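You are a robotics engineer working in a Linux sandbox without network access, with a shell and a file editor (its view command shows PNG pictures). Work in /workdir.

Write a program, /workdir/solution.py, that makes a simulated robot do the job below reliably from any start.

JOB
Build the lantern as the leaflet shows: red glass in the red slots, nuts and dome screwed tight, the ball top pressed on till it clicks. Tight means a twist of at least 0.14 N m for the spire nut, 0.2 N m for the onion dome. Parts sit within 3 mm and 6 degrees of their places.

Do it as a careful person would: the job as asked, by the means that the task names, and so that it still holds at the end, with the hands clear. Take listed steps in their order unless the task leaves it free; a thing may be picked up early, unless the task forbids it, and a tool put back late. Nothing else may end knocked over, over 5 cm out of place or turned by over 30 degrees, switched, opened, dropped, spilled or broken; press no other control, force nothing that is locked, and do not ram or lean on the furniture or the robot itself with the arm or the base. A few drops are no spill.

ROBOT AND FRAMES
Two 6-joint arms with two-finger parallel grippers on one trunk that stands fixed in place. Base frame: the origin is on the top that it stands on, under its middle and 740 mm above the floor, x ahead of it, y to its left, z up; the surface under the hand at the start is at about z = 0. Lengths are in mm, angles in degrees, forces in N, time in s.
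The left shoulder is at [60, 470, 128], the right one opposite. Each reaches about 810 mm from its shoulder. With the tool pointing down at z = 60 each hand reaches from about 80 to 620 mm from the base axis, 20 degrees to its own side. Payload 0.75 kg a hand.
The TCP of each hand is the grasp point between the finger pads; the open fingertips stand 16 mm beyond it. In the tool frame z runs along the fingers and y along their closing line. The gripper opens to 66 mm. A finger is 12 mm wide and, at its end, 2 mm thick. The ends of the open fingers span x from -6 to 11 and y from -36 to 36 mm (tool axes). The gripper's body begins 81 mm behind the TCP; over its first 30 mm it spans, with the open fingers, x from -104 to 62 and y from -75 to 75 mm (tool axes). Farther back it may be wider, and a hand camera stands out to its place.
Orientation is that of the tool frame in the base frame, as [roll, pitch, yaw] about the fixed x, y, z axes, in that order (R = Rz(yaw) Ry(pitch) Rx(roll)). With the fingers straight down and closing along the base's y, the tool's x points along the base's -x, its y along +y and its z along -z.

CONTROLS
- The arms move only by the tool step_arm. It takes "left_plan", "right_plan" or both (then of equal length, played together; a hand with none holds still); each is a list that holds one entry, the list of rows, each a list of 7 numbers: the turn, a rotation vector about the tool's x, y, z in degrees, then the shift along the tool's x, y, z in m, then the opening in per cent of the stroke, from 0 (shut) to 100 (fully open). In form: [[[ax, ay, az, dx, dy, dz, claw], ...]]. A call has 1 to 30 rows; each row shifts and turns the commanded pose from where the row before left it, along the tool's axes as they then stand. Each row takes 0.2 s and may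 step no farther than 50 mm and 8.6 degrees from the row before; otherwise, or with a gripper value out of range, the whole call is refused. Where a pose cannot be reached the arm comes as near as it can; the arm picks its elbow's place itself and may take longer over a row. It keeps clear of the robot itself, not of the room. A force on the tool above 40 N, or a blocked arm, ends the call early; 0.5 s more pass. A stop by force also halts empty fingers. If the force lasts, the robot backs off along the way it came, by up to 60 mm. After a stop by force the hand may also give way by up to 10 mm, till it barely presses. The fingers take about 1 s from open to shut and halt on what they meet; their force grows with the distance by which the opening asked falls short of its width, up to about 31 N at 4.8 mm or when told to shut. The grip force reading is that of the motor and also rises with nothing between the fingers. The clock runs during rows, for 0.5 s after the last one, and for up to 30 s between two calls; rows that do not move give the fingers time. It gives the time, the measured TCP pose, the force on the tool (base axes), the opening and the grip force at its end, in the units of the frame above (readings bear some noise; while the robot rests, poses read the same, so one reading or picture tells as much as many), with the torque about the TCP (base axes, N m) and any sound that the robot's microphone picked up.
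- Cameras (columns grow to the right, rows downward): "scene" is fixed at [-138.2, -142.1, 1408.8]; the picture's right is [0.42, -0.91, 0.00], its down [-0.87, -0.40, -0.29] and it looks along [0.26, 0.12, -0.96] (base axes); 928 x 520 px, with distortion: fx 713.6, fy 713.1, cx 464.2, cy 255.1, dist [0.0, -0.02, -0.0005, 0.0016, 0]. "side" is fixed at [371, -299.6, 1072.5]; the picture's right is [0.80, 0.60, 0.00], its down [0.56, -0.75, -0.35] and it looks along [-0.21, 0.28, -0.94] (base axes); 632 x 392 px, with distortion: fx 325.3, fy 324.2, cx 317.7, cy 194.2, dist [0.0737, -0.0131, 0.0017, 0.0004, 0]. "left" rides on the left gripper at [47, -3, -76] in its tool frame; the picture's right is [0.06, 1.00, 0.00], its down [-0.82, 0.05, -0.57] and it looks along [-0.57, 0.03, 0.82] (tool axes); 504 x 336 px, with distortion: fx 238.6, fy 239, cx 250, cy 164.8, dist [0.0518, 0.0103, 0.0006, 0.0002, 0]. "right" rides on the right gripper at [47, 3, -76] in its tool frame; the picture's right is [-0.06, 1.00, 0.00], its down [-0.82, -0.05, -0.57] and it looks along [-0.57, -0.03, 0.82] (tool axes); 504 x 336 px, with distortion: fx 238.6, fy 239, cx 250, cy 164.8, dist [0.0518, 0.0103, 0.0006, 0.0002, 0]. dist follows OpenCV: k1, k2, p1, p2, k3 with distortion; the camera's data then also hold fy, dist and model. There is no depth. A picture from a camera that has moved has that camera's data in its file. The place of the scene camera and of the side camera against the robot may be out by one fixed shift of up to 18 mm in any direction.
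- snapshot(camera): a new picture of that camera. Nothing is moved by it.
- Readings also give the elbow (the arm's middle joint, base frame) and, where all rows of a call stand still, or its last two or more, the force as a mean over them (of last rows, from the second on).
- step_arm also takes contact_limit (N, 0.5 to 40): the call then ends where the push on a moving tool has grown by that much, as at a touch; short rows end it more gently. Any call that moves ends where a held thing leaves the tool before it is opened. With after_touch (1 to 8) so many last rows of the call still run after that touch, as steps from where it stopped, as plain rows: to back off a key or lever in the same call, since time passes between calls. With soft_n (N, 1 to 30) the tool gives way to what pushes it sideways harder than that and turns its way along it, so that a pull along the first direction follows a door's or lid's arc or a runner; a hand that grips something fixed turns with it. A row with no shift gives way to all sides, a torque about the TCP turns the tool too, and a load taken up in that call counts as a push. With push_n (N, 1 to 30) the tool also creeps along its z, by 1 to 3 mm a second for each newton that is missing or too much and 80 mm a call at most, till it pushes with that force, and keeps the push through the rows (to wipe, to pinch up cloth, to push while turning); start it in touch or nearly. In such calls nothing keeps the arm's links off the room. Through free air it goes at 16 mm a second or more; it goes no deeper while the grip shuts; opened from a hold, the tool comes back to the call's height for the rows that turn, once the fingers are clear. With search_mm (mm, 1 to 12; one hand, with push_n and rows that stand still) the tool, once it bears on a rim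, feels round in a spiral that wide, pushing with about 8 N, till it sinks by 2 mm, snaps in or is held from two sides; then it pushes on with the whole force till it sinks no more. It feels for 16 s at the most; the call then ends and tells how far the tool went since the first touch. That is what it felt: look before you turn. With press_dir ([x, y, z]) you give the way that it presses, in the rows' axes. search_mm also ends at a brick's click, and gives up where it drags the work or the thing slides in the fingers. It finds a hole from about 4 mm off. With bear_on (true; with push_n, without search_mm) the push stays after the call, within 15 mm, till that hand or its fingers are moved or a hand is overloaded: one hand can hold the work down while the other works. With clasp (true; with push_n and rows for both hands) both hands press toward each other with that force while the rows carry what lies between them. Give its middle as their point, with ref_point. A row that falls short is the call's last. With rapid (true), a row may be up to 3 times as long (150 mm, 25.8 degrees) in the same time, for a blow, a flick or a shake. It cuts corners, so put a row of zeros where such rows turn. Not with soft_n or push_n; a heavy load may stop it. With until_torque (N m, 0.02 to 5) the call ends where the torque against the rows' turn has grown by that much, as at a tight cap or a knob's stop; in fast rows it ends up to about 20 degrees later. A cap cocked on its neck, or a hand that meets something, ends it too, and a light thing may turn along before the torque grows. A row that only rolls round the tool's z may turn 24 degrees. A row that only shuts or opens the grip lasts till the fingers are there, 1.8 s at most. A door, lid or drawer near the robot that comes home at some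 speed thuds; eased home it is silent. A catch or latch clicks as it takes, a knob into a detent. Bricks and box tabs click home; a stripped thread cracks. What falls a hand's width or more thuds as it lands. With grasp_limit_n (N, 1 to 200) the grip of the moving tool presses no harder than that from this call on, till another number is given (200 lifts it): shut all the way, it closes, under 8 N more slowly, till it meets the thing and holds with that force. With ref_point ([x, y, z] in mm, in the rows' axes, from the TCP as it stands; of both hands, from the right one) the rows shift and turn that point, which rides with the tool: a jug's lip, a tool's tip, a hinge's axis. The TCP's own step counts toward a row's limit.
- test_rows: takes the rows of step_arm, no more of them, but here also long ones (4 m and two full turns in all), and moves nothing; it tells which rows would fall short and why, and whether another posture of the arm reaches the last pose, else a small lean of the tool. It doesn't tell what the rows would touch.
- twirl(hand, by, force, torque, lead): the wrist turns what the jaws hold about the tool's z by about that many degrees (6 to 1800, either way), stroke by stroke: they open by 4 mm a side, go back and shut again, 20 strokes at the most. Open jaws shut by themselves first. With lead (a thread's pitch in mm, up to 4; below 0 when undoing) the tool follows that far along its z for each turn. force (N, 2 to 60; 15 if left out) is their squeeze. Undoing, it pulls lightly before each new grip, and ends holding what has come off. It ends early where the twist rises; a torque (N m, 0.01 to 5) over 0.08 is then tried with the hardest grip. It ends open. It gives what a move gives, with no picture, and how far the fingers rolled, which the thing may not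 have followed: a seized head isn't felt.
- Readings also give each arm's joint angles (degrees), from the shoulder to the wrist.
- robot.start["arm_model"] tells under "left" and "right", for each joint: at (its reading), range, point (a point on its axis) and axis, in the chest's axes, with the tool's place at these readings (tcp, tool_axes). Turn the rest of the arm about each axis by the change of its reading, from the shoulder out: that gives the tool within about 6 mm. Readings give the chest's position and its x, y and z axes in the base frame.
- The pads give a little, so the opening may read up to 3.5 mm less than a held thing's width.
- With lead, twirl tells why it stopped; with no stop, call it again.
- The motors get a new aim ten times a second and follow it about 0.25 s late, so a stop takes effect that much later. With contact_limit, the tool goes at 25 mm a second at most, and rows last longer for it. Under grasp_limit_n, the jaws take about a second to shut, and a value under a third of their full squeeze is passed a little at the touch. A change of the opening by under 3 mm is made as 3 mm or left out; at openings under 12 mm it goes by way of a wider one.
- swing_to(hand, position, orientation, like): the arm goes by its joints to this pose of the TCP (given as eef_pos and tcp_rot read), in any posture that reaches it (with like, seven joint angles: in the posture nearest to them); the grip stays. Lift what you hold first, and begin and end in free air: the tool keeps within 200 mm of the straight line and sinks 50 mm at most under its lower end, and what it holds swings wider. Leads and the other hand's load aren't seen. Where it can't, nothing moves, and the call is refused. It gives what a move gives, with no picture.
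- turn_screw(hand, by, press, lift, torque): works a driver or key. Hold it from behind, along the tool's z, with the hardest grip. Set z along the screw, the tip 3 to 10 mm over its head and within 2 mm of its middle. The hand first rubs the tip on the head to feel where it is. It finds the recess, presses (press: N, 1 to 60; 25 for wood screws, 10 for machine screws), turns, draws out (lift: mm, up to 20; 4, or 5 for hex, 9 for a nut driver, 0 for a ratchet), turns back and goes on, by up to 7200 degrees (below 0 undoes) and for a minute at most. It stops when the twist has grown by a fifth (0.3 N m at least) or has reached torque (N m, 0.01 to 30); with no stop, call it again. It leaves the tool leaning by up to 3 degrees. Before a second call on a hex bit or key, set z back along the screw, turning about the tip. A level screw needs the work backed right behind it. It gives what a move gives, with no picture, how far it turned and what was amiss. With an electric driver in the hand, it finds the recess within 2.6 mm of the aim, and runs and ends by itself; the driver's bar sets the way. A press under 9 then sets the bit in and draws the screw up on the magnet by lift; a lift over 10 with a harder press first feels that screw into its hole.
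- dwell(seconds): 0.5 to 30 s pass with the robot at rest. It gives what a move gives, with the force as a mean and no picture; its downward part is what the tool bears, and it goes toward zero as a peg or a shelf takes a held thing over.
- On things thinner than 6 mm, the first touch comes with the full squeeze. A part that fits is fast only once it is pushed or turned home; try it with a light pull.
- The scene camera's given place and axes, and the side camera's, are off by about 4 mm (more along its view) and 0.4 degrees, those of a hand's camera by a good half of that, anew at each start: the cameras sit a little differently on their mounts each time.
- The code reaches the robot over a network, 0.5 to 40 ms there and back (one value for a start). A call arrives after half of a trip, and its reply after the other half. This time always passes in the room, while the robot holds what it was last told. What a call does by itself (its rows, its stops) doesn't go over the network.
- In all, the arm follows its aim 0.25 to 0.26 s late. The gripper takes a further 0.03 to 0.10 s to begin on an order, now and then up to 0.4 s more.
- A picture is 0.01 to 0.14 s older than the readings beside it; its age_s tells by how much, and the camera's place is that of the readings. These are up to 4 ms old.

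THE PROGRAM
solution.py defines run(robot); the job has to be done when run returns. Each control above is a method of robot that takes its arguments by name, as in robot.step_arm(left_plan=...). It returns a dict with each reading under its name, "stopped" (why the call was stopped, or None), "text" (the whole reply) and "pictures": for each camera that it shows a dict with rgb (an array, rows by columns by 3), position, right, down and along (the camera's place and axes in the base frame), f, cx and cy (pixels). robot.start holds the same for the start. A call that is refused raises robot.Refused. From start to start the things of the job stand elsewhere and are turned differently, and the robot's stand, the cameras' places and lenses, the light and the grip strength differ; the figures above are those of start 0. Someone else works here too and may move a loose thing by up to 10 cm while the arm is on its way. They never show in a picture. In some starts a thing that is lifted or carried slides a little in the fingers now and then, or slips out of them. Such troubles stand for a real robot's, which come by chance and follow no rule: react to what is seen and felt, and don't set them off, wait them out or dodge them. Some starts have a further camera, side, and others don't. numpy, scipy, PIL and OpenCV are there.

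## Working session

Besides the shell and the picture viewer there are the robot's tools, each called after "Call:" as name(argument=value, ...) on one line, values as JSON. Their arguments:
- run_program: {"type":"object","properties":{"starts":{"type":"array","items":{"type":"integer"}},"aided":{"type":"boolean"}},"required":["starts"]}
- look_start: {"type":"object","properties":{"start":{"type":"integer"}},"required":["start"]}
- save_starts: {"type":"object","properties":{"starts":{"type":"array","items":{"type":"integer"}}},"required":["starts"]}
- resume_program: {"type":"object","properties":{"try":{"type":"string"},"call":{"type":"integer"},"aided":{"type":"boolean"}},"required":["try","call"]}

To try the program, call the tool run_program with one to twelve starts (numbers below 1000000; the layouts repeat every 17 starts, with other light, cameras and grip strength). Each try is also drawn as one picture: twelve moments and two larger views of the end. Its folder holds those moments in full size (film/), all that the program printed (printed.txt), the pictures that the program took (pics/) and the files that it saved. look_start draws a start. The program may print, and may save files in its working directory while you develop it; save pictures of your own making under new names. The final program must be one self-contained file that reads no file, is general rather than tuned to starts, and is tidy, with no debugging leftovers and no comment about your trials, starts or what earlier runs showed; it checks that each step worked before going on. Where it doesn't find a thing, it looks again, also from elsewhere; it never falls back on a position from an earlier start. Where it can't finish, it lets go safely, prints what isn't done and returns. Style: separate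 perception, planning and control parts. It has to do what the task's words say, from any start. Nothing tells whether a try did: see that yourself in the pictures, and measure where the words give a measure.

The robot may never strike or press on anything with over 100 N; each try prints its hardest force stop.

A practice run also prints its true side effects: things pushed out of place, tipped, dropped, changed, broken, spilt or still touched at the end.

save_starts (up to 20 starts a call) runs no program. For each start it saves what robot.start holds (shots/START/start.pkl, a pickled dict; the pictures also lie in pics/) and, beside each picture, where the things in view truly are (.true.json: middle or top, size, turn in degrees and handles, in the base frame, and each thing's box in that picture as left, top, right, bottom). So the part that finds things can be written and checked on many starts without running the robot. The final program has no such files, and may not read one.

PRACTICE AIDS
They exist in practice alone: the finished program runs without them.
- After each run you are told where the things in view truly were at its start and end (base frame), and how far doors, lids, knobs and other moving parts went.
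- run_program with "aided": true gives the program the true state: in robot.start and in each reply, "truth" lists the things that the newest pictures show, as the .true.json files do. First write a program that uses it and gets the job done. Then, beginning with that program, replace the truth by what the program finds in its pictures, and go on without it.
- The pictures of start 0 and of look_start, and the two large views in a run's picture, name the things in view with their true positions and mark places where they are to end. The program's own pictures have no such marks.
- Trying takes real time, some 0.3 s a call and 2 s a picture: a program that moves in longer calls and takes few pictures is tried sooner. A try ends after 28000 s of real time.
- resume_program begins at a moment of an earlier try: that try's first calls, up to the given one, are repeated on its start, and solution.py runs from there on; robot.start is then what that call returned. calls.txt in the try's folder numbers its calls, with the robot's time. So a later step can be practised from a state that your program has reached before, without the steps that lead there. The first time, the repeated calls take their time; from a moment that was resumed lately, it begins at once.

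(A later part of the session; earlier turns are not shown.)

```bash
cd /workdir; cat src/e_search.py
```

```text
# ======================================================================================
# Perception: searching the table, and telling colours and holes
# ======================================================================================

TABLE_AREA = np.array([(-20.0, -560.0), (780.0, 580.0)])


def is_big(shape):
    return shape.radius > 80


def resting_poses(kind):
    """The ways in which a thing can rest on the table: its pose over the origin, and the yaws that differ."""
    step = np.clip(400 / kind.shape.radius, 2, 15)
    yaws = np.arange(-20, 21, 2) if kind is LEAFLET else np.arange(0, kind.period or 1, step)
    poses = [(np.eye(4), yaws)]
    if kind.lying:
        poses.append((pose((0, 0, kind.lying)) @ turn(1, 90) @ pose(-kind.shape.centre), np.arange(0, 360, 15)))
    return poses


class Survey:
    """Maps of where some views show something other than the table and the things known on it."""

    def __init__(self, world, views, area, cell):
        self.cell, self.layers = cell, {}
        self.grid = np.dstack(np.meshgrid(*[np.arange(low, high, cell) for low, high in np.transpose(area)]))
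        self.sources = []
        for view in views:
            picture = view.picture
            pixels = np.dstack(np.meshgrid(np.arange(1, picture.width, 3), np.arange(1, picture.height, 3)))
            hidden = covered(world.in_view(view), picture.rays(pixels), 2000, -2).reshape(pixels.shape[:2])
            hidden = cv2.resize(hidden.astype(np.float32), (picture.width, picture.height)) > 0.2
            seen = ~hidden & ~picture.robot
            self.sources.append((picture, inverse(world.pose(view.hand.camera, view)),
                                 (255 * np.dstack([(1 - picture.table) * seen, seen])).astype(np.uint8)))

    def layer(self, z):
        """How occupied the cells look at this height, and how surely some view shows each of them free."""
        if z not in self.layers:
            points = np.c_[self.grid.reshape(-1, 2), np.full(self.grid[..., 0].size, z)]
            total, free = np.zeros(self.grid.shape, np.float32), np.zeros(self.grid.shape[:2], np.float32)
            for picture, back, evidence in self.sources:
                local = carry(back, points)
                pixels = np.where(local[:, 2:] > 30, np.clip(picture.project(local), -9, 2000), -9)
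                found = sample(evidence, pixels.reshape(self.grid.shape)) / np.float32(255)
                total += found
                free = np.maximum(free, found[..., 1] - found[..., 0])
            self.layers[z] = total[..., 0] / np.maximum(total[..., 1], 1) * (1 - free / 2), np.where(total[..., 1] < 0.5, 0.6, free)
        return self.layers[z]

    def search(self, shape, rest, yaws):
        """For each cell, the best score of the shape resting there, and the yaw that gives it."""
        cloud = carry(rest, shape.cloud)
        slack = 7 if is_big(shape) else 3
        half = int((np.linalg.norm(cloud[:, :2], axis=1).max() + slack + 9) / self.cell) + 1
        flat = np.dstack(np.meshgrid(*[np.arange(-half, half + 1) * self.cell] * 2))
        heights = [3.0] if is_big(shape) else [float(round(share * cloud[:, 2].max())) for share in (0.1, 0.35, 0.6, 0.85)]
        sections = [shape.contains(carry(inverse(rest), np.c_[flat.reshape(-1, 2), np.full(flat[..., 0].size, z)]))
                    .reshape(flat.shape[:2]).astype(np.float32) for z in heights]
        gap = cv2.distanceTransform((sum(sections) == 0).astype(np.uint8), cv2.DIST_L2, 5) * self.cell
        ring = ((gap > slack) & (gap < slack + 8)).astype(np.float32)
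        weights = np.sqrt([section.sum() for section in sections])

        def response(image, template, yaw):
            turned = cv2.warpAffine(template, cv2.getRotationMatrix2D((half, half), -float(yaw), 1), template.shape)
            return cv2.filter2D(image.astype(np.float32), -1, turned / turned.sum(), borderType=cv2.BORDER_CONSTANT)

        scores = np.array([sum(w * response(self.layer(z)[0], section, yaw) for z, section, w in zip(heights, sections, weights) if w)
                           * response(self.layer(heights[0])[1], ring, yaw) for yaw in yaws]) / weights.sum()
        return scores.max(axis=0), yaws[scores.argmax(axis=0)]

    def candidates(self, kind, shape, count=1, around=None):
        """The best places for a thing, as pairs of score and pose, for each way of resting."""
        found = []
        for rest, yaws in resting_poses(kind):
            scores, best_yaws = self.search(shape, rest, yaws)
            if around is not None:
                scores *= np.linalg.norm(self.grid - around[:2], axis=2) < 25
            for _ in range(count):
                cell = np.unravel_index(scores.argmax(), scores.shape)
                found.append((scores[cell], planar(*self.grid[cell], best_yaws[cell]) @ rest))
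                scores[np.linalg.norm(self.grid - self.grid[cell], axis=2) < 0.8 * shape.radius + 10] = 0
        return sorted(found, key=lambda pair: -pair[0])

    def patches(self):
        """The middles of the small occupied patches, each with a score for how well it stands alone."""
        occupied, free = self.layer(8.0)
        mask = cv2.morphologyEx((occupied > 0.5).astype(np.uint8), cv2.MORPH_OPEN, np.ones((3, 3)))
        count, labels = cv2.connectedComponents(mask)
        found = []
        for patch in (labels == k for k in range(1, count)):
            size = patch.sum() * self.cell ** 2
            if 70 < size < 9000:
                gap = cv2.distanceTransform((~patch).astype(np.uint8), cv2.DIST_L2, 5) * self.cell
                alone = np.where(mask, 0, free)[(gap > 3) & (gap < 12)].mean()
                found.append((occupied[patch].mean() * alone * min(size / 150, 1), np.r_[self.grid[patch].mean(axis=0), 10]))
        return found


def table_edges(world, views):
    """How far the table top reaches ahead and to the right; walls may stand there."""
    survey = Survey(world, views, ((150, -760), (860, -250)), 4)
    xs, ys = survey.grid[0, :, 0], survey.grid[:, 0, 1]
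    free = survey.layer(0.0)[1] > 0.8
    far = xs[free[ys > -500].mean(axis=0) > 0.3]
    right = ys[free[:, (xs > 250) & (xs < 600)].mean(axis=1) > 0.3]
    return far.max(initial=world.far_wall), right.min(initial=world.right_wall)


def within_walls(world, area):
    return np.clip(area, (TABLE_AREA[0, 0], world.right_wall + 15), (world.far_wall - 15, TABLE_AREA[1, 1]))


def overlap(world, view, shape, T, without=()):
    """How well a shape's silhouette at T agrees with what isn't table in a view, from 0 to 1; None if it's hidden."""
    picture, local = view.picture, inverse(world.pose(view.hand.camera, view)) @ T
    points = carry(local, shape.cloud)
    pixels = picture.project(points[points[:, 2] > 30])
    pixels = pixels[picture.inside(pixels)]
    if len(pixels) < 0.4 * len(points):
        return None
    halo = 8 * picture.focal[0] / np.linalg.norm(carry(local, shape.centre))
    step = max(1.0, np.ptp(pixels, axis=0).max() / 110)
    window = np.dstack(np.meshgrid(*[np.arange(low - halo, high + halo, step)
                                     for low, high in zip(pixels.min(axis=0), pixels.max(axis=0))]))
    rays, size = picture.rays(window), window.shape[:2]
    body = covered([(shape, local)], rays, 2000).reshape(size)
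    seen = picture.inside(window, 0) & ~covered(world.in_view(view, without), rays, 2000, -2).reshape(size)
    if np.sum(body & seen) < 0.4 * body.sum() + 10:
        return None
    near = cv2.distanceTransform((~body).astype(np.uint8), cv2.DIST_L2, 5) * step < halo
    best = 0.0
    for shift in itertools.product((-1.2, 0, 1.2), repeat=2):
        stuff = (1 - sample(picture.table, window + np.multiply(shift, step))) * seen
        best = max(best, np.sum(stuff * body) / (np.sum(body & seen) + np.sum(stuff * (near & ~body))))
    return best


def likeness(world, views, kind, T):
    """How well a thing, fitted near T, explains the views: its overlap plus the match of its edges; and its pose."""
    trial, scores = world.copy(), []
    thing = trial.add(kind)
    trial.put(thing, None, T, level_spread(T, 2, 10))
    for view in views:
        fit = trial.fit(view, thing)
        if fit:
            trial.absorb(view, thing, fit)
        share = overlap(trial, view, kind.shape, trial.pose(thing), [thing])
        scores += [] if share is None else [share + (fit.match if fit else 0)]
    return np.mean(scores or 0), trial.pose(thing)


def redness(world, views, thing, points):
    """The mean redness of those points of a thing that the views show."""
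    values = [np.zeros(1)]
    for view in views:
        local = carry(world.relative(thing, view.hand.camera, view), points)
        pixels = view.picture.project(local)
        seen = (local[:, 2] > 30) & view.picture.inside(pixels) & ~covered(world.in_view(view, [thing]), local, 0.98)
        values.append(sample(view.picture.colours()[1], np.clip(pixels, -9, 2000)[None])[0][seen])
    return np.concatenate(values).mean()


def red_slots(world, views, base):
    """The three red slots: those of odd or those of even number."""
    walls = list(itertools.product(np.arange(-15, 16, 5), (-3, 3), (6, 10)))
    even, odd = [redness(world, views, base, np.vstack([carry(slot_place(k), walls) for k in range(first, 6, 2)]))
                 for first in (0, 1)]
    trace("slots", even, odd)
    return [0, 2, 4] if even > odd else [1, 3, 5]


def red_panels(world, views, panels):
    """The three reddest panels."""
    face = list(itertools.product(np.arange(-10, 11, 5), (0,), np.arange(30, 76, 5)))
    trace("panels", np.array([redness(world, views, panel, face) for panel in panels]))
    return sorted(panels, key=lambda panel: -redness(world, views, panel, face))[:3]


def sixth_turn_gain(world, views, thing):
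    """How much better the base or the roof matches the views when it is turned by a sixth of a turn."""
    gain, tight = 0.0, np.diag([0.5, 0.5, 0.5, 0.2, 0.2, 0.3]) ** 2
    for view in views:
        T, others = world.relative(thing, view.hand.camera, view), world.in_view(view, [thing])
        fits = [refine(view.picture, thing.kind.shape, T @ turn(2, angle), tight, others, np.zeros(6)) for angle in (0, 60)]
        gain += fits[1].match - fits[0].match if all(fits) else 0
    return gain
```

```bash
cd /workdir; cat src/c_tracker.py src/d_world.py
```

```text
# ======================================================================================
# Perception: fitting shapes to pictures
# ======================================================================================

class Picture:
    """A camera picture with its lens model, its table mask and its edge maps."""

    def __init__(self, data):
        self.rgb = np.asarray(data["rgb"], np.uint8)
        self.height, self.width = self.rgb.shape[:2]
        self.focal = np.array([data["f"], data.get("fy", data["f"])])
        self.middle = np.array([data["cx"], data["cy"]])
        self.dist = np.array(data.get("dist", [0] * 5), float)
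        blueness, _, light = self.colours()
        level = max(np.median(blueness[blueness > 0.06]), 0.09) if np.any(blueness > 0.06) else 0.15
        self.table = np.clip((blueness / level - 0.25) / 0.45, 0, 1).astype(np.float32)
        table_light = np.median(light[self.table > 0.7]) if np.any(self.table > 0.7) else 80
        self.robot = (self.table < 0.5) & (blueness > -0.06) & (light < 0.8 * table_light)

    def colours(self):
        """Maps of how blue, how red and how light the picture is."""
        red, green, blue = np.moveaxis(cv2.GaussianBlur(self.rgb.astype(np.float32), (0, 0), 0.8), 2, 0)
        total = red + green + blue + 20
        return (blue - red) / total, (red - 2 * green + blue) / total, total / 3

    @lru_cache(maxsize=3)
    def gradient(self):
        smooth = cv2.GaussianBlur(self.rgb.astype(np.float32), (0, 0), 0.6)
        return np.dstack([cv2.Scharr(smooth, -1, 1, 0), cv2.Scharr(smooth, -1, 0, 1)]) / 32

    def project(self, points):
        x, y = (points[:, :2] / np.maximum(points[:, 2:], 1)).T
        k1, k2, p1, p2, _ = self.dist
        r2 = x * x + y * y
        scale = 1 + np.minimum(r2, 3) * (k1 + k2 * np.minimum(r2, 3))
        return np.c_[x * scale + 2 * p1 * x * y + p2 * (r2 + 2 * x * x),
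                     y * scale + 2 * p2 * x * y + p1 * (r2 + 2 * y * y)] * self.focal + self.middle

    def rays(self, pixels):
        """The directions of the pixels, with a depth of 1."""
        pixels = np.asarray(pixels, float).reshape(-1, 2)
        rays = np.c_[(pixels - self.middle) / self.focal, np.ones(len(pixels))]
        for _ in range(6):
            rays[:, :2] += 0.85 * (pixels - self.project(rays)) / self.focal
        return rays

    def inside(self, pixels, margin=3):
        return np.all((pixels >= margin) & (pixels <= (self.width - 1 - margin, self.height - 1 - margin)), axis=-1)

    @lru_cache(maxsize=8)
    def edge_map(self, blur=0.0):
        """Per pixel: the edge strength with its doubled direction (2), and the table mask's slope (2)."""
        if blur:
            return cv2.GaussianBlur(self.edge_map(), (0, 0), blur) * np.float32(np.hypot(1, blur))
        gx, gy = self.gradient()[..., :3], self.gradient()[..., 3:]
        a, b = np.einsum("ijk,ijk->ij", gx - gy, gx + gy), 2 * np.einsum("ijk,ijk->ij", gx, gy)
        strength = np.sqrt(np.hypot(a, b)) + 1e-3
        gain = 1 / (strength * (strength + 14))
        return np.dstack([a * gain, b * gain, cv2.Scharr(self.table, -1, 1, 0) / 16, cv2.Scharr(self.table, -1, 0, 1) / 16])


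def sample(image, pixels):
    """Bilinear values of an image at a 2-D array of pixels."""
    pixels = pixels.astype(np.float32)
    return cv2.remap(image, pixels[..., 0], pixels[..., 1], cv2.INTER_LINEAR)


def covered(others, ends, reach=1.0, shrink=0.0):
    """Which rays from the camera to the ends meet one of the (shape, pose in the camera) pairs."""
    result = np.zeros(len(ends), bool)
    for shape, T in others:
        back = inverse(T)
        result |= shape.hit(back[:3, 3], carry(back, ends), reach, shrink)
    return result


class Outline:
    """The visible edge points of a shape at a pose in the camera, and how they move with a twist of it."""

    def __init__(self, picture, shape, T, others, spacing=3.0):
        self.picture = picture
        eye = inverse(T)[:3, 3]
        rows = shape.edge_samples(eye, spacing / picture.focal[0])
        points = carry(T, rows[:, :3])
        keep = (points[:, 2] > 20) & picture.inside(picture.project(points))
        rows, points = rows[keep], points[keep]
        keep = ~shape.hit(eye, rows[:, :3], 0.997, 0.25) & ~covered(others, points, 0.99, -0.6)
        rows, points = rows[keep], points[keep]
        self.local, self.weight = rows[:, :3], rows[:, 10]
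        self.pixels = picture.project(points)
        along = unit(picture.project(points + 0.1 * rows[:, 3:6] @ T[:3, :3].T) - self.pixels)
        out = picture.project(points + 0.1 * rows[:, 6:9] @ T[:3, :3].T) - self.pixels
        normals = along[:, ::-1] * (1, -1)
        self.normals = normals * np.where(np.sum(normals * out, axis=1) < 0, -1, 1)[:, None]
        beside = picture.rays(self.pixels + 2.5 * self.normals)
        self.on_table = (rows[:, 9] > 0) & ~covered([(shape, T)] + others, beside, 2000)
        self.motion = np.stack([(picture.project(carry(T @ from_twist(step), self.local)) - self.pixels) / 0.01
                                for step in 0.01 * np.eye(6)], axis=2)

    def scores(self, twists, blur):
        """How well the edge points lie on edges of the picture after each of the twists."""
        pick = slice(None, None, max(1, len(self.local) // 250))
        pixels = self.pixels[pick] + np.tensordot(twists, self.motion[pick], (1, 2))
        nx, ny = self.normals[pick].T
        table = 1.5 * self.on_table[pick]
        wanted = np.c_[nx * nx - ny * ny, 2 * nx * ny, nx * table, ny * table] * self.weight[pick, None]
        found = sample(self.picture.edge_map(blur), pixels)
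        return found.reshape(len(twists), -1) @ wanted.ravel().astype(np.float32) / self.weight[pick].sum()

    def candidates(self, reach=4.0, step=0.5):
        """For each point, the offsets along its normal at which the picture has an edge, and their strengths."""
        offsets = np.arange(-reach - step, reach + 1.5 * step, step)
        along = self.normals[:, None, ::-1] * (1, -1)
        pixels = self.pixels[:, None] + offsets[None, :, None] * self.normals[:, None]
        gradient = sum(sample(self.picture.gradient(), pixels + k * along) for k in (-1, 0, 1)) / 3
        across, lengthwise = [np.linalg.norm(gradient[..., :3] * d[..., :1] + gradient[..., 3:] * d[..., 1:], axis=2)
                              for d in (self.normals[:, None], along)]
        left, middle, right = across[:, :-2], across[:, 1:-1], across[:, 2:]
        peak = (middle >= left) & (middle > right)
        places = offsets[1:-1] + step * np.clip((left - right) / (2 * (left + right - 2 * middle) - 1e-6), -0.5, 0.5)
        strength = np.maximum(middle - lengthwise[:, 1:-1] - 2, 0)
        strength = strength / (strength + 10)
        outer, inner = [sample(self.picture.table, pixels[:, 1:-1] + k * self.normals[:, None]) for k in (2, -1.5)]
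        strength *= np.where(self.on_table[:, None], 0.35 + 1.3 * np.clip(outer - inner, 0, 1), 1)
        return places, strength * peak


class Fit:
    """A shape's pose in the camera, the information that the picture gave on it, and how well it matches."""

    def __init__(self, T, information, match, count, cost):
        self.T, self.information, self.match, self.count, self.cost = T, information, match, count, cost


def rough_twists(outline, covariance, rng, keep=3):
    """The twists, drawn from the covariance and then bred, that bring the outline best onto edges."""
    root = np.linalg.cholesky(covariance)
    spread = np.sqrt(np.mean(np.sum((outline.motion @ root) ** 2, axis=(1, 2))))
    blur = next(b for b in (1.0, 2.0, 4.0) if spread < 3 * b or b == 4.0)
    draws, step = 1.3 * rng.standard_normal((2000 if spread > 2 else 300, 6)), 0.45
    draws[0] = 0
    while True:
        for _ in range(2):
            merit = outline.scores(draws @ root.T, blur) - 0.004 * np.sum(draws ** 2, axis=1)
            best = draws[np.argsort(-merit)[:25]]
            draws = np.vstack([best, np.repeat(best, 20, axis=0) + step * rng.standard_normal((500, 6))])
            step *= 0.7
        if blur == 1.0:
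            break
        blur /= 2
    chosen = []
    for twist in best @ root.T:
        if all(np.abs(outline.motion @ (twist - other)).mean() > 0.8 for other in chosen):
            chosen.append(twist)
    return chosen[:keep]


def refine(picture, shape, expected, covariance, others, twist):
    """Pulls the outline onto the nearest edges, starting at expected @ twist."""
    stiffness = np.linalg.inv(covariance)
    for widths in ((2.0, 1.5, 1.2, 1.0), (1.0, 0.8, 0.7, 0.7)):
        outline = Outline(picture, shape, expected @ from_twist(twist), others)
        count = len(outline.local)
        if count < 8:
            return None
        places, strengths = outline.candidates()
        slopes = np.einsum("ni,nij->nj", outline.normals, outline.motion)
        trust = outline.weight * min(1.0, (30 / count) ** 0.7) / 0.5 ** 2
        change = np.zeros(6)
        for width in widths:
            shares = strengths * np.exp(-0.5 * ((places - (slopes @ change)[:, None]) / width) ** 2)
            support = shares.sum(axis=1)
            targets = np.sum(shares * places, axis=1) / (support + 1e-9)
            weights = trust * support / (support + 0.2)
            information = slopes.T @ (slopes * weights[:, None])
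            change = np.linalg.solve(information + stiffness, slopes.T @ (weights * targets) - stiffness @ twist)
        twist = to_twist(from_twist(twist) @ from_twist(change))
    match = np.average(np.minimum(shares.max(axis=1) / 0.5, 1), weights=outline.weight)
    return Fit(expected @ from_twist(twist), information, match, count, twist @ stiffness @ twist)


def locate(picture, shape, expected, covariance, others):
    """Fits a shape near its expected pose in the camera; the covariance is that of a twist in its own axes."""
    covariance = covariance + 1e-4 * np.eye(6)
    outline = Outline(picture, shape, expected, others)
    if len(outline.local) < 8:
        return None
    starts = rough_twists(outline, covariance, np.random.default_rng(0))
    fits = [refine(picture, shape, expected, covariance, others, twist) for twist in starts]
    return max((f for f in fits if f), key=lambda f: f.match - 0.003 * f.cost, default=None)


# ======================================================================================
# Perception: the estimate of the arms' errors and of where the things are
# ======================================================================================

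class Kinematics:
    """One arm. Its joints: heading, upper arm and forearm from upright, forearm roll, wrist bend, hand roll."""

    def __init__(self, start, side):
        model = start["arm_model"][side]
        shoulder, elbow, wrist = np.array(model["point"], float)[[1, 3, 5]]
        self.shoulder = shoulder + start["chest position"]
        self.upper, self.fore = np.linalg.norm(elbow - shoulder), np.linalg.norm(wrist - elbow)
        self.hand = np.linalg.norm(model["tcp"] - wrist)

    def frames(self, q):
        """The poses of the elbow, the wrist and the tool."""
        elbow = pose(self.shoulder) @ turn(2, q[0]) @ turn(1, q[1]) @ pose((0, 0, self.upper)) @ turn(1, q[2])
        wrist = elbow @ pose((0, 0, self.fore)) @ turn(2, q[3]) @ turn(1, q[4])
        return elbow, wrist, wrist @ turn(2, q[5]) @ pose((0, 0, self.hand))

    def elbow_back(self, q):
        """The corner of the upper arm, which stands out behind the elbow."""
        return carry(pose(self.shoulder) @ turn(2, q[0]) @ turn(1, q[1]), (-59, 0, self.upper - 12))

    def forward(self, q):
        return self.frames(q)[2]

    def joints(self, T):
        """The joints for a tool pose, elbow up; None where it is out of reach."""
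        d = T[:3, 3] - self.hand * T[:3, 2] - self.shoulder
        length, a, b = np.linalg.norm(d), self.upper, self.fore
        if not abs(a - b) + 1 < length < a + b:
            return None
        slope = np.arctan2(np.hypot(d[0], d[1]), d[2]) / RAD
        upper = slope - np.arccos((a * a + length ** 2 - b * b) / (2 * a * length)) / RAD
        fore = slope + np.arccos((b * b + length ** 2 - a * a) / (2 * b * length)) / RAD
        M = (turn(2, heading(d)) @ turn(1, fore))[:3, :3].T @ T[:3, :3]
        return np.array([heading(d), upper, fore - upper, heading(M[:2, 2]),
                         np.arccos(np.clip(M[2, 2], -1, 1)) / RAD, heading((-M[2, 0], M[2, 1]))])

    @staticmethod
    def sag(q):
        """Numbers that grow with the weight on the shoulder, the elbow and the wrist."""
        upper, fore, hand = np.sin(np.cumsum(q[[1, 2, 4]]) * RAD)
        return np.array([0.7 * upper + 0.4 * fore + 0.1 * hand, 0.4 * fore + 0.1 * hand, 0.1 * hand])


class Thing:
    """A part, or a hand's camera. Its pose in its parent (a Thing, a Hand or None) is rest @ twist."""

    def __init__(self, kind, index):
        self.kind, self.index = kind, index
        self.parent, self.rest, self.place = None, np.eye(4), None
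        self.lost, self.fitted = kind is not None, False


class Hand:
    """What is known of one hand: its readings, and where its errors lie in the state.

    The errors are the joints' offsets, their sag under weight, and what is left over in the present posture.
    """

    OFFSETS, SAGS, LEFT_OVER = (0.6, 0.8, 0.8, 1.2, 1.5, 3.0), (0.4, 0.5, 1.5), (0.04, 0.05, 0.05, 0.08, 0.08, 0.08)

    def __init__(self, start, side, index):
        self.side, self.index = side, index
        self.kinematics = Kinematics(start, side)
        self.camera, self.lost = None, False
        self.read(start)

    def read(self, reply):
        rotation = Rotation.from_euler("xyz", reply[self.side + "_tcp_rot"], degrees=True).as_matrix()
        self.reading = pose(reply[self.side + "_eef_pos"], rotation)
        self.q = self.kinematics.joints(self.reading)
        self.width = reply[self.side + "_gripper_width"]


class View:
    """A hand's picture, with the joints and the openings of both hands at the time."""

    def __init__(self, hands, hand, data):
        self.hand, self.picture = hand, Picture(data)
        self.widths, self.joints = {h: h.width for h in hands}, {h: h.q for h in hands}
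        self.joints[hand] = hand.kinematics.joints(camera_pose(data) @ inverse(hand.camera.rest))


def camera_pose(data):
    return pose(data["position"], Rotation.from_matrix(np.array([data["right"], data["down"], data["along"]]).T).as_matrix())


class World:
    """A Kalman filter over the joints' errors, the cameras' mounts and the poses of the things."""

    VIEW_NOISE = np.array([0.2, 0.2, 0.3, 0.07, 0.07, 0.07])

    def __init__(self, start):
        self.x, self.P = np.zeros(0), np.zeros((0, 0))
        self.things, self.hands = [], {}
        self.far_wall, self.right_wall = 680.0, -570.0
        for side in ("left", "right"):
            hand = self.hands[side] = Hand(start, side, self.grow(Hand.OFFSETS + Hand.SAGS + Hand.LEFT_OVER))
            axes = Rotation.from_matrix(np.array(start["arm_model"][side]["tool_axes"]).T).as_matrix()
            hand.camera = Thing(None, self.grow([1.6, 1.8, 3, 0.2, 0.2, 0.2]))
            hand.camera.parent = hand
            hand.camera.rest = inverse(pose(hand.reading[:3, 3], axes)) @ camera_pose(start["pictures"][side])
        self.fixtures = [(POLE, np.eye(4))] + [(ARM_FOOT, planar(*h.kinematics.shoulder[:2])) for h in self.hands.values()]

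    def copy(self):
        """A world to try out further things in."""
        trial = copy.copy(self)
        trial.x, trial.P, trial.things = self.x.copy(), self.P.copy(), list(self.things)
        return trial

    def grow(self, sigmas):
        n = len(self.x)
        self.x = np.r_[self.x, np.zeros(len(sigmas))]
        self.P = np.pad(self.P, (0, len(sigmas)))
        self.P[n:, n:] = np.diag(np.square(sigmas))
        return np.arange(n, len(self.x))

    def add(self, kind):
        """A thing whose place is not known yet."""
        self.things.append(Thing(kind, self.grow(np.zeros(6))))
        return self.things[-1]

    def present(self, without=()):
        """The things whose places are known."""
        return [t for t in self.things if t not in without and not any(node.lost for node in lineage(t))]

    def children(self, parent):
        return [t for t in self.things if t.parent is parent and not t.lost]

    def assembly(self, thing):
        """The shape of a thing together with all that stands on it."""
        children = self.children(thing)
        if not children:
            return thing.kind.shape
        return Shape(thing.kind.shape.solids + [s.moved(t.rest) for t in children for s in t.kind.shape.solids])

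    def put(self, thing, parent, rest, sigmas):
        """Gives a thing a new parent and pose in it, and forgets what was known of its old one."""
        thing.parent, thing.rest, thing.place, thing.lost = parent, rest, None, False
        self.x[thing.index] = self.P[thing.index] = self.P[:, thing.index] = 0
        self.loosen(thing, sigmas)

    def change_posture(self, hand):
        """Forgets those errors of an arm that held only where it was."""
        index = hand.index[-6:]
        self.x[index] = self.P[index] = self.P[:, index] = 0
        self.P[index, index] = np.square(Hand.LEFT_OVER)

    def lose(self, thing):
        """Notes that a thing is no longer where it was; tells where that was."""
        T = self.pose(thing)
        self.put(thing, None, T, np.zeros(6))
        thing.lost = True
        return carry(T, thing.kind.shape.centre)

    def loosen(self, thing, sigmas):
        """Allows for a thing having moved by about this twist."""
        sigmas = np.asarray(sigmas, float)
        self.P[np.ix_(thing.index, thing.index)] += np.diag(sigmas ** 2) if sigmas.ndim == 1 else sigmas

    def joint_errors(self, hand, q, x=None):
        errors = (self.x if x is None else x)[hand.index]
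        sag = errors[6:9] * hand.kinematics.sag(q)
        return errors[:6] + (0, sag[0], sag[1], 0, sag[2], 0) + errors[9:]

    def pose(self, node, view=None, x=None):
        """The true pose of a thing or a tool, now or at the time of a view."""
        x = self.x if x is None else x
        if node is None:
            return np.eye(4)
        if isinstance(node, Hand):
            q = view.joints[node] if view else node.q
            return node.kinematics.forward(q + self.joint_errors(node, q, x))
        return self.pose(node.parent, view, x) @ node.rest @ from_twist(x[node.index])

    def relative(self, thing, frame, view=None, x=None):
        return inverse(self.pose(frame, view, x)) @ self.pose(thing, view, x)

    def slopes(self, thing, frame, view=None):
        """How a thing's pose in a frame twists with the state."""
        back = inverse(self.relative(thing, frame, view))
        H = np.zeros((6, len(self.x)))
        for node in lineage(thing) ^ lineage(frame):
            for i in node.index:
                x = self.x.copy()
                x[i] += 0.01
                H[:, i] = to_twist(back @ self.relative(thing, frame, view, x)) / 0.01
        return H

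    def spread(self, thing, frame, point=(0, 0, 0)):
        """The standard error of a point of a thing as seen from a frame, in mm."""
        H = self.slopes(thing, frame)
        H = H[:3] + np.cross(H[3:].T * RAD, point).T
        return np.sqrt(np.linalg.eigvalsh(H @ self.P @ H.T).max())

    def solids(self, view=None, without=(), but=None):
        """Pairs of shape and pose for the robot's fixed parts, all things, and the hands but one."""
        pairs = self.fixtures + [(t.kind.shape, self.pose(t, view)) for t in self.present(without)]
        for hand in self.hands.values():
            if hand is not but:
                pairs += self.fingers(hand, view) + [(HAND_BODY, self.pose(hand, view))]
        return pairs

    def fingers(self, hand, view=None):
        width = view.widths[hand] if view else hand.width
        return [(shape, self.pose(hand, view) @ pose((0, side * width / 2, 0))) for side, shape in FINGERS.items()]

    def in_view(self, view, without=()):
        """Pairs of shape and pose in the camera, for all that a view may show."""
        back = inverse(self.pose(view.hand.camera, view))
        return [(shape, back @ T) for shape, T in self.fingers(view.hand, view) + self.solids(view, without, view.hand)]

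    def shows(self, view, thing):
        """Whether a good part of a thing's edges should be seen in a view."""
        T = self.relative(thing, view.hand.camera, view)
        return len(Outline(view.picture, thing.kind.shape, T, self.in_view(view, [thing])).local) > 80

    def fit(self, view, thing, spread=0.0):
        """Fits a thing to a view; spread is the covariance of a move that it may have made."""
        H = self.slopes(thing, view.hand.camera, view)
        covariance = H @ self.P @ H.T + np.diag(self.VIEW_NOISE ** 2) + spread
        return locate(view.picture, thing.kind.shape, self.relative(thing, view.hand.camera, view), covariance,
                      self.in_view(view, [thing]))

    def absorb(self, view, thing, fit):
        """Updates the state with a fit."""
        H = self.slopes(thing, view.hand.camera, view)
        noise = np.diag(self.VIEW_NOISE ** 2)
        prior = H @ self.P @ H.T + noise + 1e-4 * np.eye(6)
        stiffness = np.linalg.inv(prior)
        gain = self.P @ H.T @ stiffness
        self.x = self.x + gain @ to_twist(inverse(self.relative(thing, view.hand.camera, view)) @ fit.T)
        self.P = self.P - gain @ (prior - np.linalg.inv(stiffness + fit.information)) @ gain.T
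        self.P = (self.P + self.P.T) / 2


def lineage(node):
    return set() if node is None else {node} | lineage(getattr(node, "parent", None))


def level_spread(T, shift, yaw, height=0.3, lean=0.2):
    """The covariance of a thing at T that may lie elsewhere on a level surface."""
    R = np.kron(np.eye(2), T[:3, :3])
    return R.T @ np.diag(np.square([shift, shift, height, lean, lean, yaw])) @ R
```

```bash
cd /workdir; cat src/f_planner.py src/g_control.py
```

```text
# ======================================================================================
# Planning
# ======================================================================================

JOINT_LOW = np.array([-140, -45, 19, -110, 10, -171])
JOINT_HIGH = np.array([140, 79, 150, 110, 122, 171])
BODY_MARGIN, FINGER_MARGIN = 7.0, 1.5
PARKED = np.array([0, -8, 78, 0, 110, 0.0])
DOWN = np.array([0, 0, -1.0])
HOVER, RELEASE, OVER_LOOSE_PARTS = 45.0, 12.0, 62.0


def pointing(direction, tilt, roll):
    """The tool pointing down, tilted towards a heading and rolled."""
    return turn(2, direction) @ turn(1, 180 - tilt) @ turn(2, roll)


def hand_blocks(opening):
    """The solids of a hand in the tool frame, each with the margin that it has to keep."""
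    fingers = [(block, np.array([0, side * opening / 2, 0]), FINGER_MARGIN if block.weight else 4.0)
               for side, shape in FINGERS.items() for block in shape.solids]
    return fingers + [(block, np.zeros(3), BODY_MARGIN) for block in HAND_BODY.solids]


class Space:
    """The room that one hand, with this opening and with what it holds, has among the things.

    The other hand is left out of account with alone; with a sweep, it is free to go down by that much.
    """

    def __init__(self, world, hand, opening, without=(), alone=False, sweep=0.0):
        self.world, self.hand = world, hand
        blocks = hand_blocks(opening)
        load = [t for t in world.present(without) if hand in lineage(t)]
        for thing in load:
            shape = thing.kind.shape
            blocks.append((box(*zip(shape.low, shape.high)).moved(world.relative(thing, hand)), np.zeros(3), 2.0))
        self.planes = np.vstack([np.c_[b.planes[:, :3], b.planes[:, 3] - b.planes[:, :3] @ at - margin] for b, at, margin in blocks])
        self.first_plane = np.cumsum([0] + [len(b.planes) for b, _, _ in blocks])[:-1]
        self.corners = np.vstack([b.corners + at for b, at, _ in blocks])
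        self.margins = np.concatenate([[margin if margin > FINGER_MARGIN else -9] * len(b.corners) for b, _, margin in blocks])
        clouds = [carry(world.pose(t), t.kind.shape.cloud) for t in world.present([*without, *load])]
        clouds += [carry(T, shape.cloud) for shape, T in world.fixtures]
        for other in world.hands.values():
            if other is not hand and not alone:
                elbow, wrist, tool = other.kinematics.frames(other.q)
                parts = [carry(tool, HAND_BODY.cloud)]
                parts += [carry(tool, shape.cloud + (0, side * other.width / 2, 0)) for side, shape in FINGERS.items()]
                parts += [np.linspace(elbow[:3, 3], wrist[:3, 3], 12) + 45 * d for d in np.vstack([np.eye(3), -np.eye(3)])]
                clouds += [np.vstack(parts)[::2] + depth * DOWN for depth in np.linspace(0, sweep, 1 + int(sweep / 25))]
        self.cloud = np.vstack(clouds).astype(np.float32)

    def joints(self, T):
        q = self.hand.kinematics.joints(T)
        if q is not None:
            reading = q - self.world.joint_errors(self.hand, q)
            clear_of_wall = self.hand.kinematics.elbow_back(q)[1] > self.world.right_wall + 45
            if clear_of_wall and np.all((reading > JOINT_LOW) & (reading < JOINT_HIGH)):
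                return q
        return None

    def room(self, T, enough=30.0):
        """The spare clearance with the tool at T, up to enough; negative where it collides or can't reach."""
        q = self.joints(T)
        if q is None:
            return -np.inf
        elbow, wrist = [frame[:3, 3] for frame in self.hand.kinematics.frames(q)[:2]]
        corners = carry(T, self.corners)
        spare = min(enough, np.min(corners[:, 2] - self.margins), corners[:, 1].min() - self.world.right_wall - 5,
                    self.world.far_wall - 5 - corners[:, 0].max())
        if spare < 0 or corners[:, 2].min() < -0.5:
            return min(spare, -1.0)
        reach = enough + BODY_MARGIN
        near = self.cloud[self.cloud[:, 2] > corners[:, 2].min() - reach]
        local = (near - T[:3, 3]) @ T[:3, :3]
        local = local[np.all((local > self.corners.min(axis=0) - reach) & (local < self.corners.max(axis=0) + reach), axis=1)]
        if len(local):
            spare = min(spare, np.maximum.reduceat(self.planes[:, :3] @ local.T + self.planes[:, 3:], self.first_plane).min())
        high = near[near[:, 2] > min(wrist[2], elbow[2]) - 50 - enough] - wrist
        if len(high):
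            along = np.clip(high @ unit(elbow - wrist), 0, np.linalg.norm(elbow - wrist))
            spare = min(spare, np.linalg.norm(high - np.outer(along, unit(elbow - wrist)), axis=1).min() - 48)
        return spare

    def clear(self, a, b, spare):
        """Whether the straight way between two sets of joints keeps this clearance."""
        count = 2 + int(np.max(np.abs(b - a) * (9, 9, 8, 4, 4, 2)) / 14)
        shares = np.linspace(0, 1, count)[1:]
        return all(self.room(self.hand.kinematics.forward(a + share * (b - a)), spare + 1) >= spare
                   for share in sorted(shares, key=lambda s: abs(s - 0.5)))

    def exits(self, q, spare):
        """Joints higher up that are reached from q on a clear way; the tool leans or draws in where it is short of reach."""
        T = self.hand.kinematics.forward(q)
        inward = unit((self.hand.kinematics.shoulder - T[:3, 3]) * (1, 1, 0))
        here = self.room(T)
        need = min(spare, here - 1.5) if np.isfinite(here) else -np.inf
        found = [(q, need)]
        for height in (25, 50, 90, 140, 200):
            for lean, pull in ((0, 0), (7, 0), (14, 0), (0, 40), (22, 0), (22, 40), (0, 100), (22, 100), (22, 170)):
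                rotation = from_twist(np.r_[0, 0, 0, lean * np.cross(inward, DOWN)])[:3, :3] @ T[:3, :3]
                option = self.joints(pose(T[:3, 3] + pull * inward - height * DOWN, rotation))
                if option is not None and self.clear(q, option, need):
                    found.append((option, spare))
                    break
        return found

    def path(self, start, goal):
        """A list of joints from start to goal along which the hand stays clear, or None."""
        middle = np.array([(start[0] + goal[0]) / 2, 0, 85, 0, 95, (start[5] + goal[5]) / 2])
        if self.clear(start, goal, 20):
            return [start, goal]
        for spare in (25.0, 15.0, 6.0, 1.0):
            ways = [([start, a, *via, b, goal], min(need1, need2) if not via and min(need1, need2) > spare - 6 else spare)
                    for (a, need1), (b, need2) in itertools.product(self.exits(start, spare), self.exits(goal, spare))
                    for via in ([], [middle])]
            for points, need in sorted(ways, key=lambda way: sum(effort(a, b) for a, b in zip(way[0], way[0][1:]))):
                if all(self.clear(a, b, need) for a, b in zip(points[1:], points[2:-1])):
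                    return [start] + [b for a, b in zip(points, points[1:]) if b is not a]
        return None


def effort(a, b):
    """About how many seconds the way between two sets of joints takes."""
    return np.max(np.abs(b - a) / (22, 25, 25, 40, 40, 40))


def strain(q):
    """A penalty for joints near the ends of their ranges."""
    return np.sum(np.maximum(1 - np.minimum(q - JOINT_LOW, JOINT_HIGH - q) / (10, 10, 14, 15, 15, 12), 0) ** 2)


def viewpoint(space, point, distance, slant, unlike=(), without=(), roll=None):
    """A tool pose from which the camera sees a point from this distance, about slant degrees off the vertical.

    Directions that differ from those from the points in unlike are preferred. With a roll, the point is in the middle.
    """
    world, hand = space.world, space.hand
    sights = [(-0.35, 0)] if roll is not None else [(-0.33, 0), (-0.25, -0.5), (-0.25, 0.5)]
    rolls = [roll] if roll is not None else [hand.q[5], *range(-150, 151, 50)]
    leans = [(0, 0), *itertools.product(range(0, 360, 45), (15, 30, 45))]
    outward, options = heading(point - hand.kinematics.shoulder), []
    for (direction, tilt), angle, sight in itertools.product(leans, rolls, sights):
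        T = pointing(outward + direction, tilt, angle + direction)
        ray = T[:3, :3] @ unit(np.array([*sight, 1]))
        T[:3, 3] = point - distance * ray - T[:3, :3] @ hand.camera.rest[:3, 3]
        q = space.joints(T) if carry(T, space.corners)[:, 2].min() > OVER_LOOSE_PARTS else None
        if q is not None:
            similar = sum(max(0, 1 - angle_between(ray, point - other) / 45) for other in unlike)
            options.append((effort(hand.q, q) / 2 + 2 * strain(q) + abs(angle_between(ray, DOWN) - slant) / 12 + 4 * similar, T))
    others = world.solids(without=without, but=hand)
    probes = point + np.vstack([np.zeros(3), 12 * np.eye(3), -12 * np.eye(3)[:2]])
    best, least = None, np.inf
    for cost, T in sorted(options, key=lambda option: option[0])[:200]:
        if cost < least and space.room(T, 16) >= 15:
            back = inverse(T @ hand.camera.rest)
            cost += 12 * covered([(shape, back @ at) for shape, at in others], carry(back, probes), 0.95).mean()
            best, least = (T, cost) if cost < least else (best, least)
    return best


class Place:
    """Where a part can sit: at a pose on a host, or on the table if that is None.

    entry is the height over it at which the part starts to be guided, and stop that from which it has to be screwed or
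    pressed home. A part that can't come from straight above comes from aside, which is a shift in the host's axes.
    """

    def __init__(self, host, rest, entry=0.0, aside=(0, 0, 0), stop=0.0):
        self.host, self.rest, self.entry, self.aside, self.stop = host, rest, entry, np.array(aside, float), stop

    def pose(self, world):
        return world.pose(self.host) @ self.rest

    def same_as(self, other):
        return self.host is other.host and np.allclose(self.rest, other.rest)

    def way(self, world):
        """The shifts from the seat by which a part leaves it."""
        aside, up = world.pose(self.host)[:3, :3] @ self.aside, -DOWN
        if self.aside.any():
            return [(self.entry + 8) * up, aside + (self.entry + 10) * up, 2 * aside + (self.entry + 35) * up]
        return [(self.entry + 25) * up]


def is_upright(T):
    return T[2, 2] > 0.8


def grip_pose(kind, yaw, tilt):
    """The tool in the frame of the part that it holds; it tilts about the fingers' closing line."""
    aside = 0 if kind in (NUT, DOME) and tilt == 0 else PAD_MIDDLE
    beyond = kind.beyond if abs(tilt) < 40 else min(kind.beyond, 0.45 * kind.width)
    return planar(0, 0, yaw, kind.grip_height) @ turn(1, 180 - tilt) @ pose((-aside, 0, beyond - FINGERTIP))


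def approach_cost(space, T, shifts):
    """The cost of coming to a tool pose by way of its shifted copies, and the joints there."""
    ends = [space.joints(pose(shift) @ T) for shift in [np.zeros(3), *shifts]]
    spare = -1 if any(q is None for q in ends) else 8
    for shift in [np.zeros(3), *shifts, 0.15 * shifts[0], 0.4 * shifts[0]]:
        spare = min(spare, space.room(pose(shift) @ T, 8)) if spare >= 0 else spare
    if spare < 0:
        return np.inf, None
    return 4 * np.mean([strain(q) for q in ends]) + 3 * (1 - spare / 8) ** 2 + abs(ends[0][5]) / 300, ends[0]


class Move:
    """A way to carry a part to a place: the hand, the tool's pose in the part's frame, and the part's on the host."""

    def __init__(self, cost, hand=None, grip=None, place=None, seat=None):
        self.cost, self.hand, self.grip, self.place, self.seat = cost, hand, grip, place, seat


def grip_choices(kind, start, goal, seat):
    """The tilts with which a part may be held, each with the lean that the part may be left with, and a cost."""
    screwed = kind in (NUT, DOME) and goal.host is not None
    if not is_upright(seat):
        choices = [(tilt, 0, ((tilt - 90) / 25) ** 2) for tilt in (90, 82, 98, 72, 108, 60, 120)]
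    elif not is_upright(start):
        leans = (2, 6, 12, 18) if kind is NUT else (0, 0)
        choices = [] if screwed else [(tilt, lean, (lean / 12) ** 2) for tilt, lean in zip((42, 46, 52, 58), leans)]
    else:
        choices = [(tilt, 0, (tilt / 25) ** 2) for tilt in ((0,) if screwed else (0, 10, 20, 28, 36, 44))]
    return [(sign * tilt, sign * lean, cost + 0.4 * (sign < 0 and is_upright(start)))
            for tilt, lean, cost in choices for sign in ((1, -1) if tilt else (1,))]


def plan_move(world, part, start, source, goal):
    """The best way to bring a part from the pose start, at the place source (if any), to the place goal."""
    kind, seat, best = part.kind, goal.pose(world), Move(np.inf)
    yaws1, yaws2 = [range(0, 360, 15 if is_upright(T) and kind is not PANEL else 180) for T in (start, seat)]
    if not is_upright(start) and not is_upright(seat):
        yaws1 = [yaw + roll for yaw in yaws1 for roll in (0, -9, 9)]
    way_out, way_in = source.way(world) if source else [-HOVER * DOWN], goal.way(world)
    for hand in world.hands.values():
        taking = Space(world, hand, kind.opening, [part], alone=True)
        leaving = Space(world, hand, kind.width + RELEASE, [part], alone=True)
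        for tilt, lean, cost in grip_choices(kind, start, goal, seat):
            cost += 0.6 * (np.abs(hand.q - PARKED).max() < 12)
            if cost >= best.cost:
                continue
            leaning = pose((0, 0, kind.width / 2 * np.sin(abs(lean) * RAD))) @ turn(1, lean)
            picks = [(yaw, *approach_cost(taking, start @ grip_pose(kind, yaw, tilt), way_out)) for yaw in yaws1]
            picks = [pick for pick in picks if pick[1] < np.inf]
            puts = [(yaw, *approach_cost(leaving, seat @ turn(2, yaw) @ leaning @ grip_pose(kind, 0, tilt), way_in))
                    for yaw in yaws2 if picks]
            for (yaw1, cost1, q1), (yaw2, cost2, q2) in itertools.product(picks, puts):
                if cost2 < np.inf and (yaw2 - yaw1) % (kind.period or 1) == 0:
                    total = cost + cost1 + cost2 + (effort(hand.q, q1) + effort(q1, q2)) / 6
                    if total < best.cost:
                        best = Move(total, hand, grip_pose(kind, yaw1, tilt), goal,
                                    goal.rest @ turn(2, yaw2) @ leaning @ turn(2, -yaw1))
    return best


def free_spots(world, part, goal, count=5):
    """Some places on the table with room round them, near a part and its goal."""
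    clouds = [carry(world.pose(t), t.kind.shape.cloud) for t in world.present([part])]
    clouds += [carry(T, shape.cloud) for shape, T in world.fixtures]
    spots = np.array(list(itertools.product(range(110, 520, 15), range(-440, 440, 15))), float)
    room = cKDTree(np.vstack(clouds)[:, :2]).query(spots)[0] - part.kind.shape.high[0]
    from_arm = np.min([np.linalg.norm(spots - h.kinematics.shoulder[:2], axis=1) for h in world.hands.values()], axis=0)
    costs = (sum(np.linalg.norm(spots - T[:2, 3], axis=1) for T in (world.pose(part), goal.pose(world))) / 400
             + np.abs(from_arm - 360) / 150 + np.maximum(70 - room, 0) / 20 + np.where(room < 25, np.inf, 0))
    places = []
    while len(places) < count and costs.min() < np.inf:
        spot = spots[costs.argmin()]
        places.append(Place(None, planar(*spot)))
        costs[np.linalg.norm(spots - spot, axis=1) < 70] = np.inf
    return places


def lying_at(world, kind, spot):
    """A place for a part to lie at a spot, with its top towards the nearer arm, from where it is easily stood up."""
    toward = min((hand.kinematics.shoulder - spot.rest[:3, 3] for hand in world.hands.values()), key=np.linalg.norm)
    return Place(None, spot.rest @ turn(2, heading(toward)) @ resting_poses(kind)[1][0])


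def plan_route(world, part, goal, stations):
    """The first move of the best way to bring a part to its goal, directly or with new grips at a station."""
    start = world.pose(part)
    routes = [[goal]] + [[station, goal] for station in stations]
    if not is_upright(start):
        routes += [[lying_at(world, part.kind, station), station, goal] for station in stations if station.host is None]
    best, least = Move(np.inf), np.inf
    for route in routes:
        moves, total, T, source = [], 2.0 * len(route), start, part.place
        for place in route:
            if total + len(route) - len(moves) < least:
                moves.append(plan_move(world, part, T, source, place))
                total, T, source = total + moves[-1].cost, place.pose(world), place
        if len(moves) == len(route) and total < least:
            best, least = moves[0], total
    return best

# ======================================================================================
# Control
# ======================================================================================

class Failure(Exception):
    """A step didn't work."""


class DeadEnd(Exception):
    """A step can't work, however often it is tried."""


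class NoRoute(DeadEnd):
    """The planner knows no way to bring a part to a place."""


class Arm:
    """Moves one hand to true poses, by way of the estimate of its errors."""

    ROW_SHIFT, ROW_TURN = 42.0, 8.0
    TRIM_GAIN, TRIM_LIMIT = np.array([0.7, 0.7, 0.5, 0.3, 0.3, 0.6]), np.array([8, 8, 10, 1.5, 1.5, 2])
    DROOP, FRICTION = np.array([0, 0.3, 0.34, 0, 0.08, 0]), np.array([0.11, 0.55, 0.42, 0.24, 0.2, 0.14])

    def __init__(self, robot, world, side):
        self.robot, self.world, self.side = robot, world, side
        self.hand = world.hands[side]
        self.kinematics = self.hand.kinematics
        self.opening, self.sounds = FULL_OPENING, ""
        self.command, self.reply = self.hand.reading, robot.start
        self.goal, self.sense, self.trim = self.hand.q, np.zeros(6), np.zeros(6)

    @property
    def tool(self):
        return self.world.pose(self.hand)

    @property
    def twist(self):
        """The torque against a clockwise turn of the upright tool."""
        return self.reply[self.side + "_wrist_torque"][2]

    def note(self, reply):
        self.reply = reply
        self.sounds += str(reply.get("heard", ""))
        for hand in self.world.hands.values():
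            hand.read(reply)
        return reply

    def resync(self):
        """Makes the pose that the arm is at its commanded one."""
        self.command, self.goal = self.hand.reading, self.hand.q
        angles = Rotation.from_matrix(self.command[:3, :3]).as_euler("xyz", degrees=True)
        try:
            self.note(self.robot.swing_to(hand=self.side, position=self.command[:3, 3].tolist(), orientation=angles.tolist()))
        except self.robot.Refused as refusal:
            print(f"The {self.side} arm can't be reset here: {refusal}")

    def aim(self, T):
        """The joints, as the motors read them, that put the tool truly at T."""
        q = self.kinematics.joints(T)
        if q is None:
            raise Failure(f"a pose is out of the {self.side} arm's reach")
        return q - self.world.joint_errors(self.hand, q)

    def send(self, poses, **options):
        """Commands one pose a row; tells whether the arm got to the last. Rows are rounded as the robot rounds them."""
        for first in range(0, len(poses), 30):
            rows = []
            for T in poses[first:first + 30]:
                twist = to_twist(inverse(self.command) @ T)
                shift, rotation = twist[:3].round(1), twist[3:].round(2)
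                self.command = self.command @ from_twist(np.r_[shift, rotation])
                rows.append([*rotation.tolist(), *(shift / 1000).tolist(), 100 * self.opening / FULL_OPENING])
            reply = self.note(self.robot.step_arm(**{self.side + "_plan": [rows]}, **options))
            if reply["stopped"]:
                print(f"The {self.side} arm stopped: {reply['stopped']}")
                self.resync()
                return False
        return True

    def play(self, commands, **options):
        """Runs through commanded poses, in as many rows as it takes."""
        poses = [self.command]
        for command in commands:
            twist = to_twist(inverse(poses[-1]) @ command)
            count = 1 + int(max(np.linalg.norm(twist[:3]) / 49, np.linalg.norm(twist[3:]) / 8.5))
            poses += [poses[-1] @ from_twist(twist * k / count) for k in range(1, count + 1)]
        return self.send(poses[1:], **options)

    def led(self, way):
        """Commanded poses for a list of joints; each joint is led by as much as weight and friction hold it back."""
        commands = []
        for q in way:
            self.sense = np.clip(self.sense + (q - self.goal) / 0.15, -1, 1)
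            self.goal = q
            lead = self.sense * self.FRICTION - self.DROOP
            load = self.kinematics.sag(q)[0]
            lead[1] += 0.55 * abs(load) * self.sense[1] - 1.35 * load
            commands.append(self.kinematics.forward(np.clip(q + lead, JOINT_LOW - 3, JOINT_HIGH + 3)))
        return commands

    def relax(self):
        """Starts the next move from where the arm is, so that it no longer presses on anything."""
        self.goal, self.trim = self.hand.q, np.zeros(6)

    def follow(self, path, still=0):
        """Goes along straight lines between sets of true joints."""
        way = [self.hand.q]
        for q in path[1:]:
            start, goal = way[-1], self.aim(self.kinematics.forward(q))
            poses = [self.kinematics.forward(start + share * (goal - start)) for share in np.linspace(0, 1, 9)]
            steps = np.array([to_twist(inverse(a) @ b) for a, b in zip(poses, poses[1:])])
            count = 1 + int(8 * max(np.linalg.norm(steps[:, :3], axis=1).max() / self.ROW_SHIFT,
                                    np.linalg.norm(steps[:, 3:], axis=1).max() / self.ROW_TURN))
            way += [start + (goal - start) * k / count for k in range(1, count + 1)]
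        if len(way) > 1:
            way.insert(-1, 0.25 * way[-2] + 0.75 * way[-1])
            self.relax()
            commands = self.led(way[1:])
            if not self.play(commands + commands[-1:] * still):
                raise Failure(f"the {self.side} arm was stopped on its way")

    def travel(self, T, opening=None, still=1):
        """Goes to a pose on a way that is clear of everything."""
        wide = max(self.opening, opening or 0)
        space = Space(self.world, self.hand, self.hand.width if self.world.children(self.hand) else wide)
        goal = space.joints(T)
        path = None if goal is None else space.path(self.kinematics.joints(self.tool), goal)
        if path is None:
            raise Failure(f"the {self.side} arm has no clear way")
        self.opening = opening or self.opening
        if effort(path[0], goal) > 0.5:
            self.world.change_posture(self.hand)
        self.follow(path, still)

    def shift(self, shifts, speed=60.0):
        """Goes straight through poses that are shifted from the present one, as far as the arm reaches."""
        start, space, points = self.tool, Space(self.world, self.hand, self.hand.width), [np.zeros(3)]
        for shift in shifts:
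            points += list(np.linspace(points[-1], shift, 2 + int(np.linalg.norm(shift - points[-1]) / speed / 0.2))[1:])
        poses = list(itertools.takewhile(lambda T: space.joints(T) is not None, (pose(p) @ start for p in points[1:])))
        self.relax()
        return not poses or self.play(self.led([self.aim(T) for T in poses]))

    def rise(self, height):
        return self.shift([-height * DOWN])

    def error(self, T, point):
        """How far a point that rides on the tool, and the tool's turn, are from where the pose T has them."""
        tool = self.tool
        return np.r_[carry(tool, point) - carry(T, point), to_twist(pose(rotation=tool[:3, :3] @ T[:3, :3].T))[3:]]

    def lower(self, T, point, speed=30.0, **options):
        """Goes straight to T, trimmed about a point on the tool by what earlier moves fell short of."""
        centre, start = carry(T, point), self.kinematics.forward(self.goal)
        goal = self.kinematics.forward(self.aim(pose(centre) @ from_twist(self.trim) @ pose(-centre) @ T))
        twist = to_twist(inverse(start) @ goal)
        count = 1 + int(np.linalg.norm(twist[:3]) / speed / 0.2)
        way = [self.kinematics.joints(start @ from_twist(twist * k / count)) for k in range(1, count + 1)]
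        return self.play(self.led(way), **options)

    def settle(self, T, point, heights, tolerance=(np.inf, np.inf, np.inf)):
        """Comes down over T through these heights, trimming away the error of the point at each.

        It goes on in a few small steps till the errors sideways, in height and in yaw are within the tolerance.
        Tells whether the way down was free.
        """
        for k, height in enumerate([*heights, *(heights[-1] - 0.4 * np.arange(1, 5))]):
            goal = lifted(T, height)
            if not self.lower(goal, point):
                raise Failure(f"the {self.side} arm was stopped on its way down")
            error = self.error(goal, point)
            trace("settle", height, error, self.trim)
            if error[2] > 8:
                return False
            if k >= len(heights) - 1 and np.all(np.abs([np.hypot(*error[:2]), error[2], error[5]]) < tolerance):
                break
            self.trim = np.clip(self.trim - error * self.TRIM_GAIN, -self.TRIM_LIMIT, self.TRIM_LIMIT)
        return True

    def grip(self, opening, **options):
        self.opening = opening
        self.play([self.command] * (1 if opening else 2), **options)
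        return self.hand.width

    def release(self, kind):
        """Stops pressing and opens just enough to be clear of a part."""
        self.relax()
        self.opening = min(kind.width + RELEASE, FULL_OPENING)
        self.play(self.led([self.goal] * 3))

    def push(self, force):
        """Pushes along the fingers for two seconds."""
        if self.send([self.command] * 10, push_n=force):
            self.resync()

    def roll(self, angle):
        """Turns the wrist's last joint to this angle."""
        change = angle - self.kinematics.joints(self.command)[5]
        self.goal = np.r_[self.goal[:5], angle]
        steps = np.linspace(0, change, 2 + int(abs(change) / 23.5))[1:]
        if not self.send([self.command @ turn(2, step) for step in steps]):
            raise Failure(f"the {self.side} wrist was stopped")

    def view(self):
        return View(self.world.hands.values(), self.hand, self.robot.snapshot(camera=self.side)["pictures"][self.side])
```

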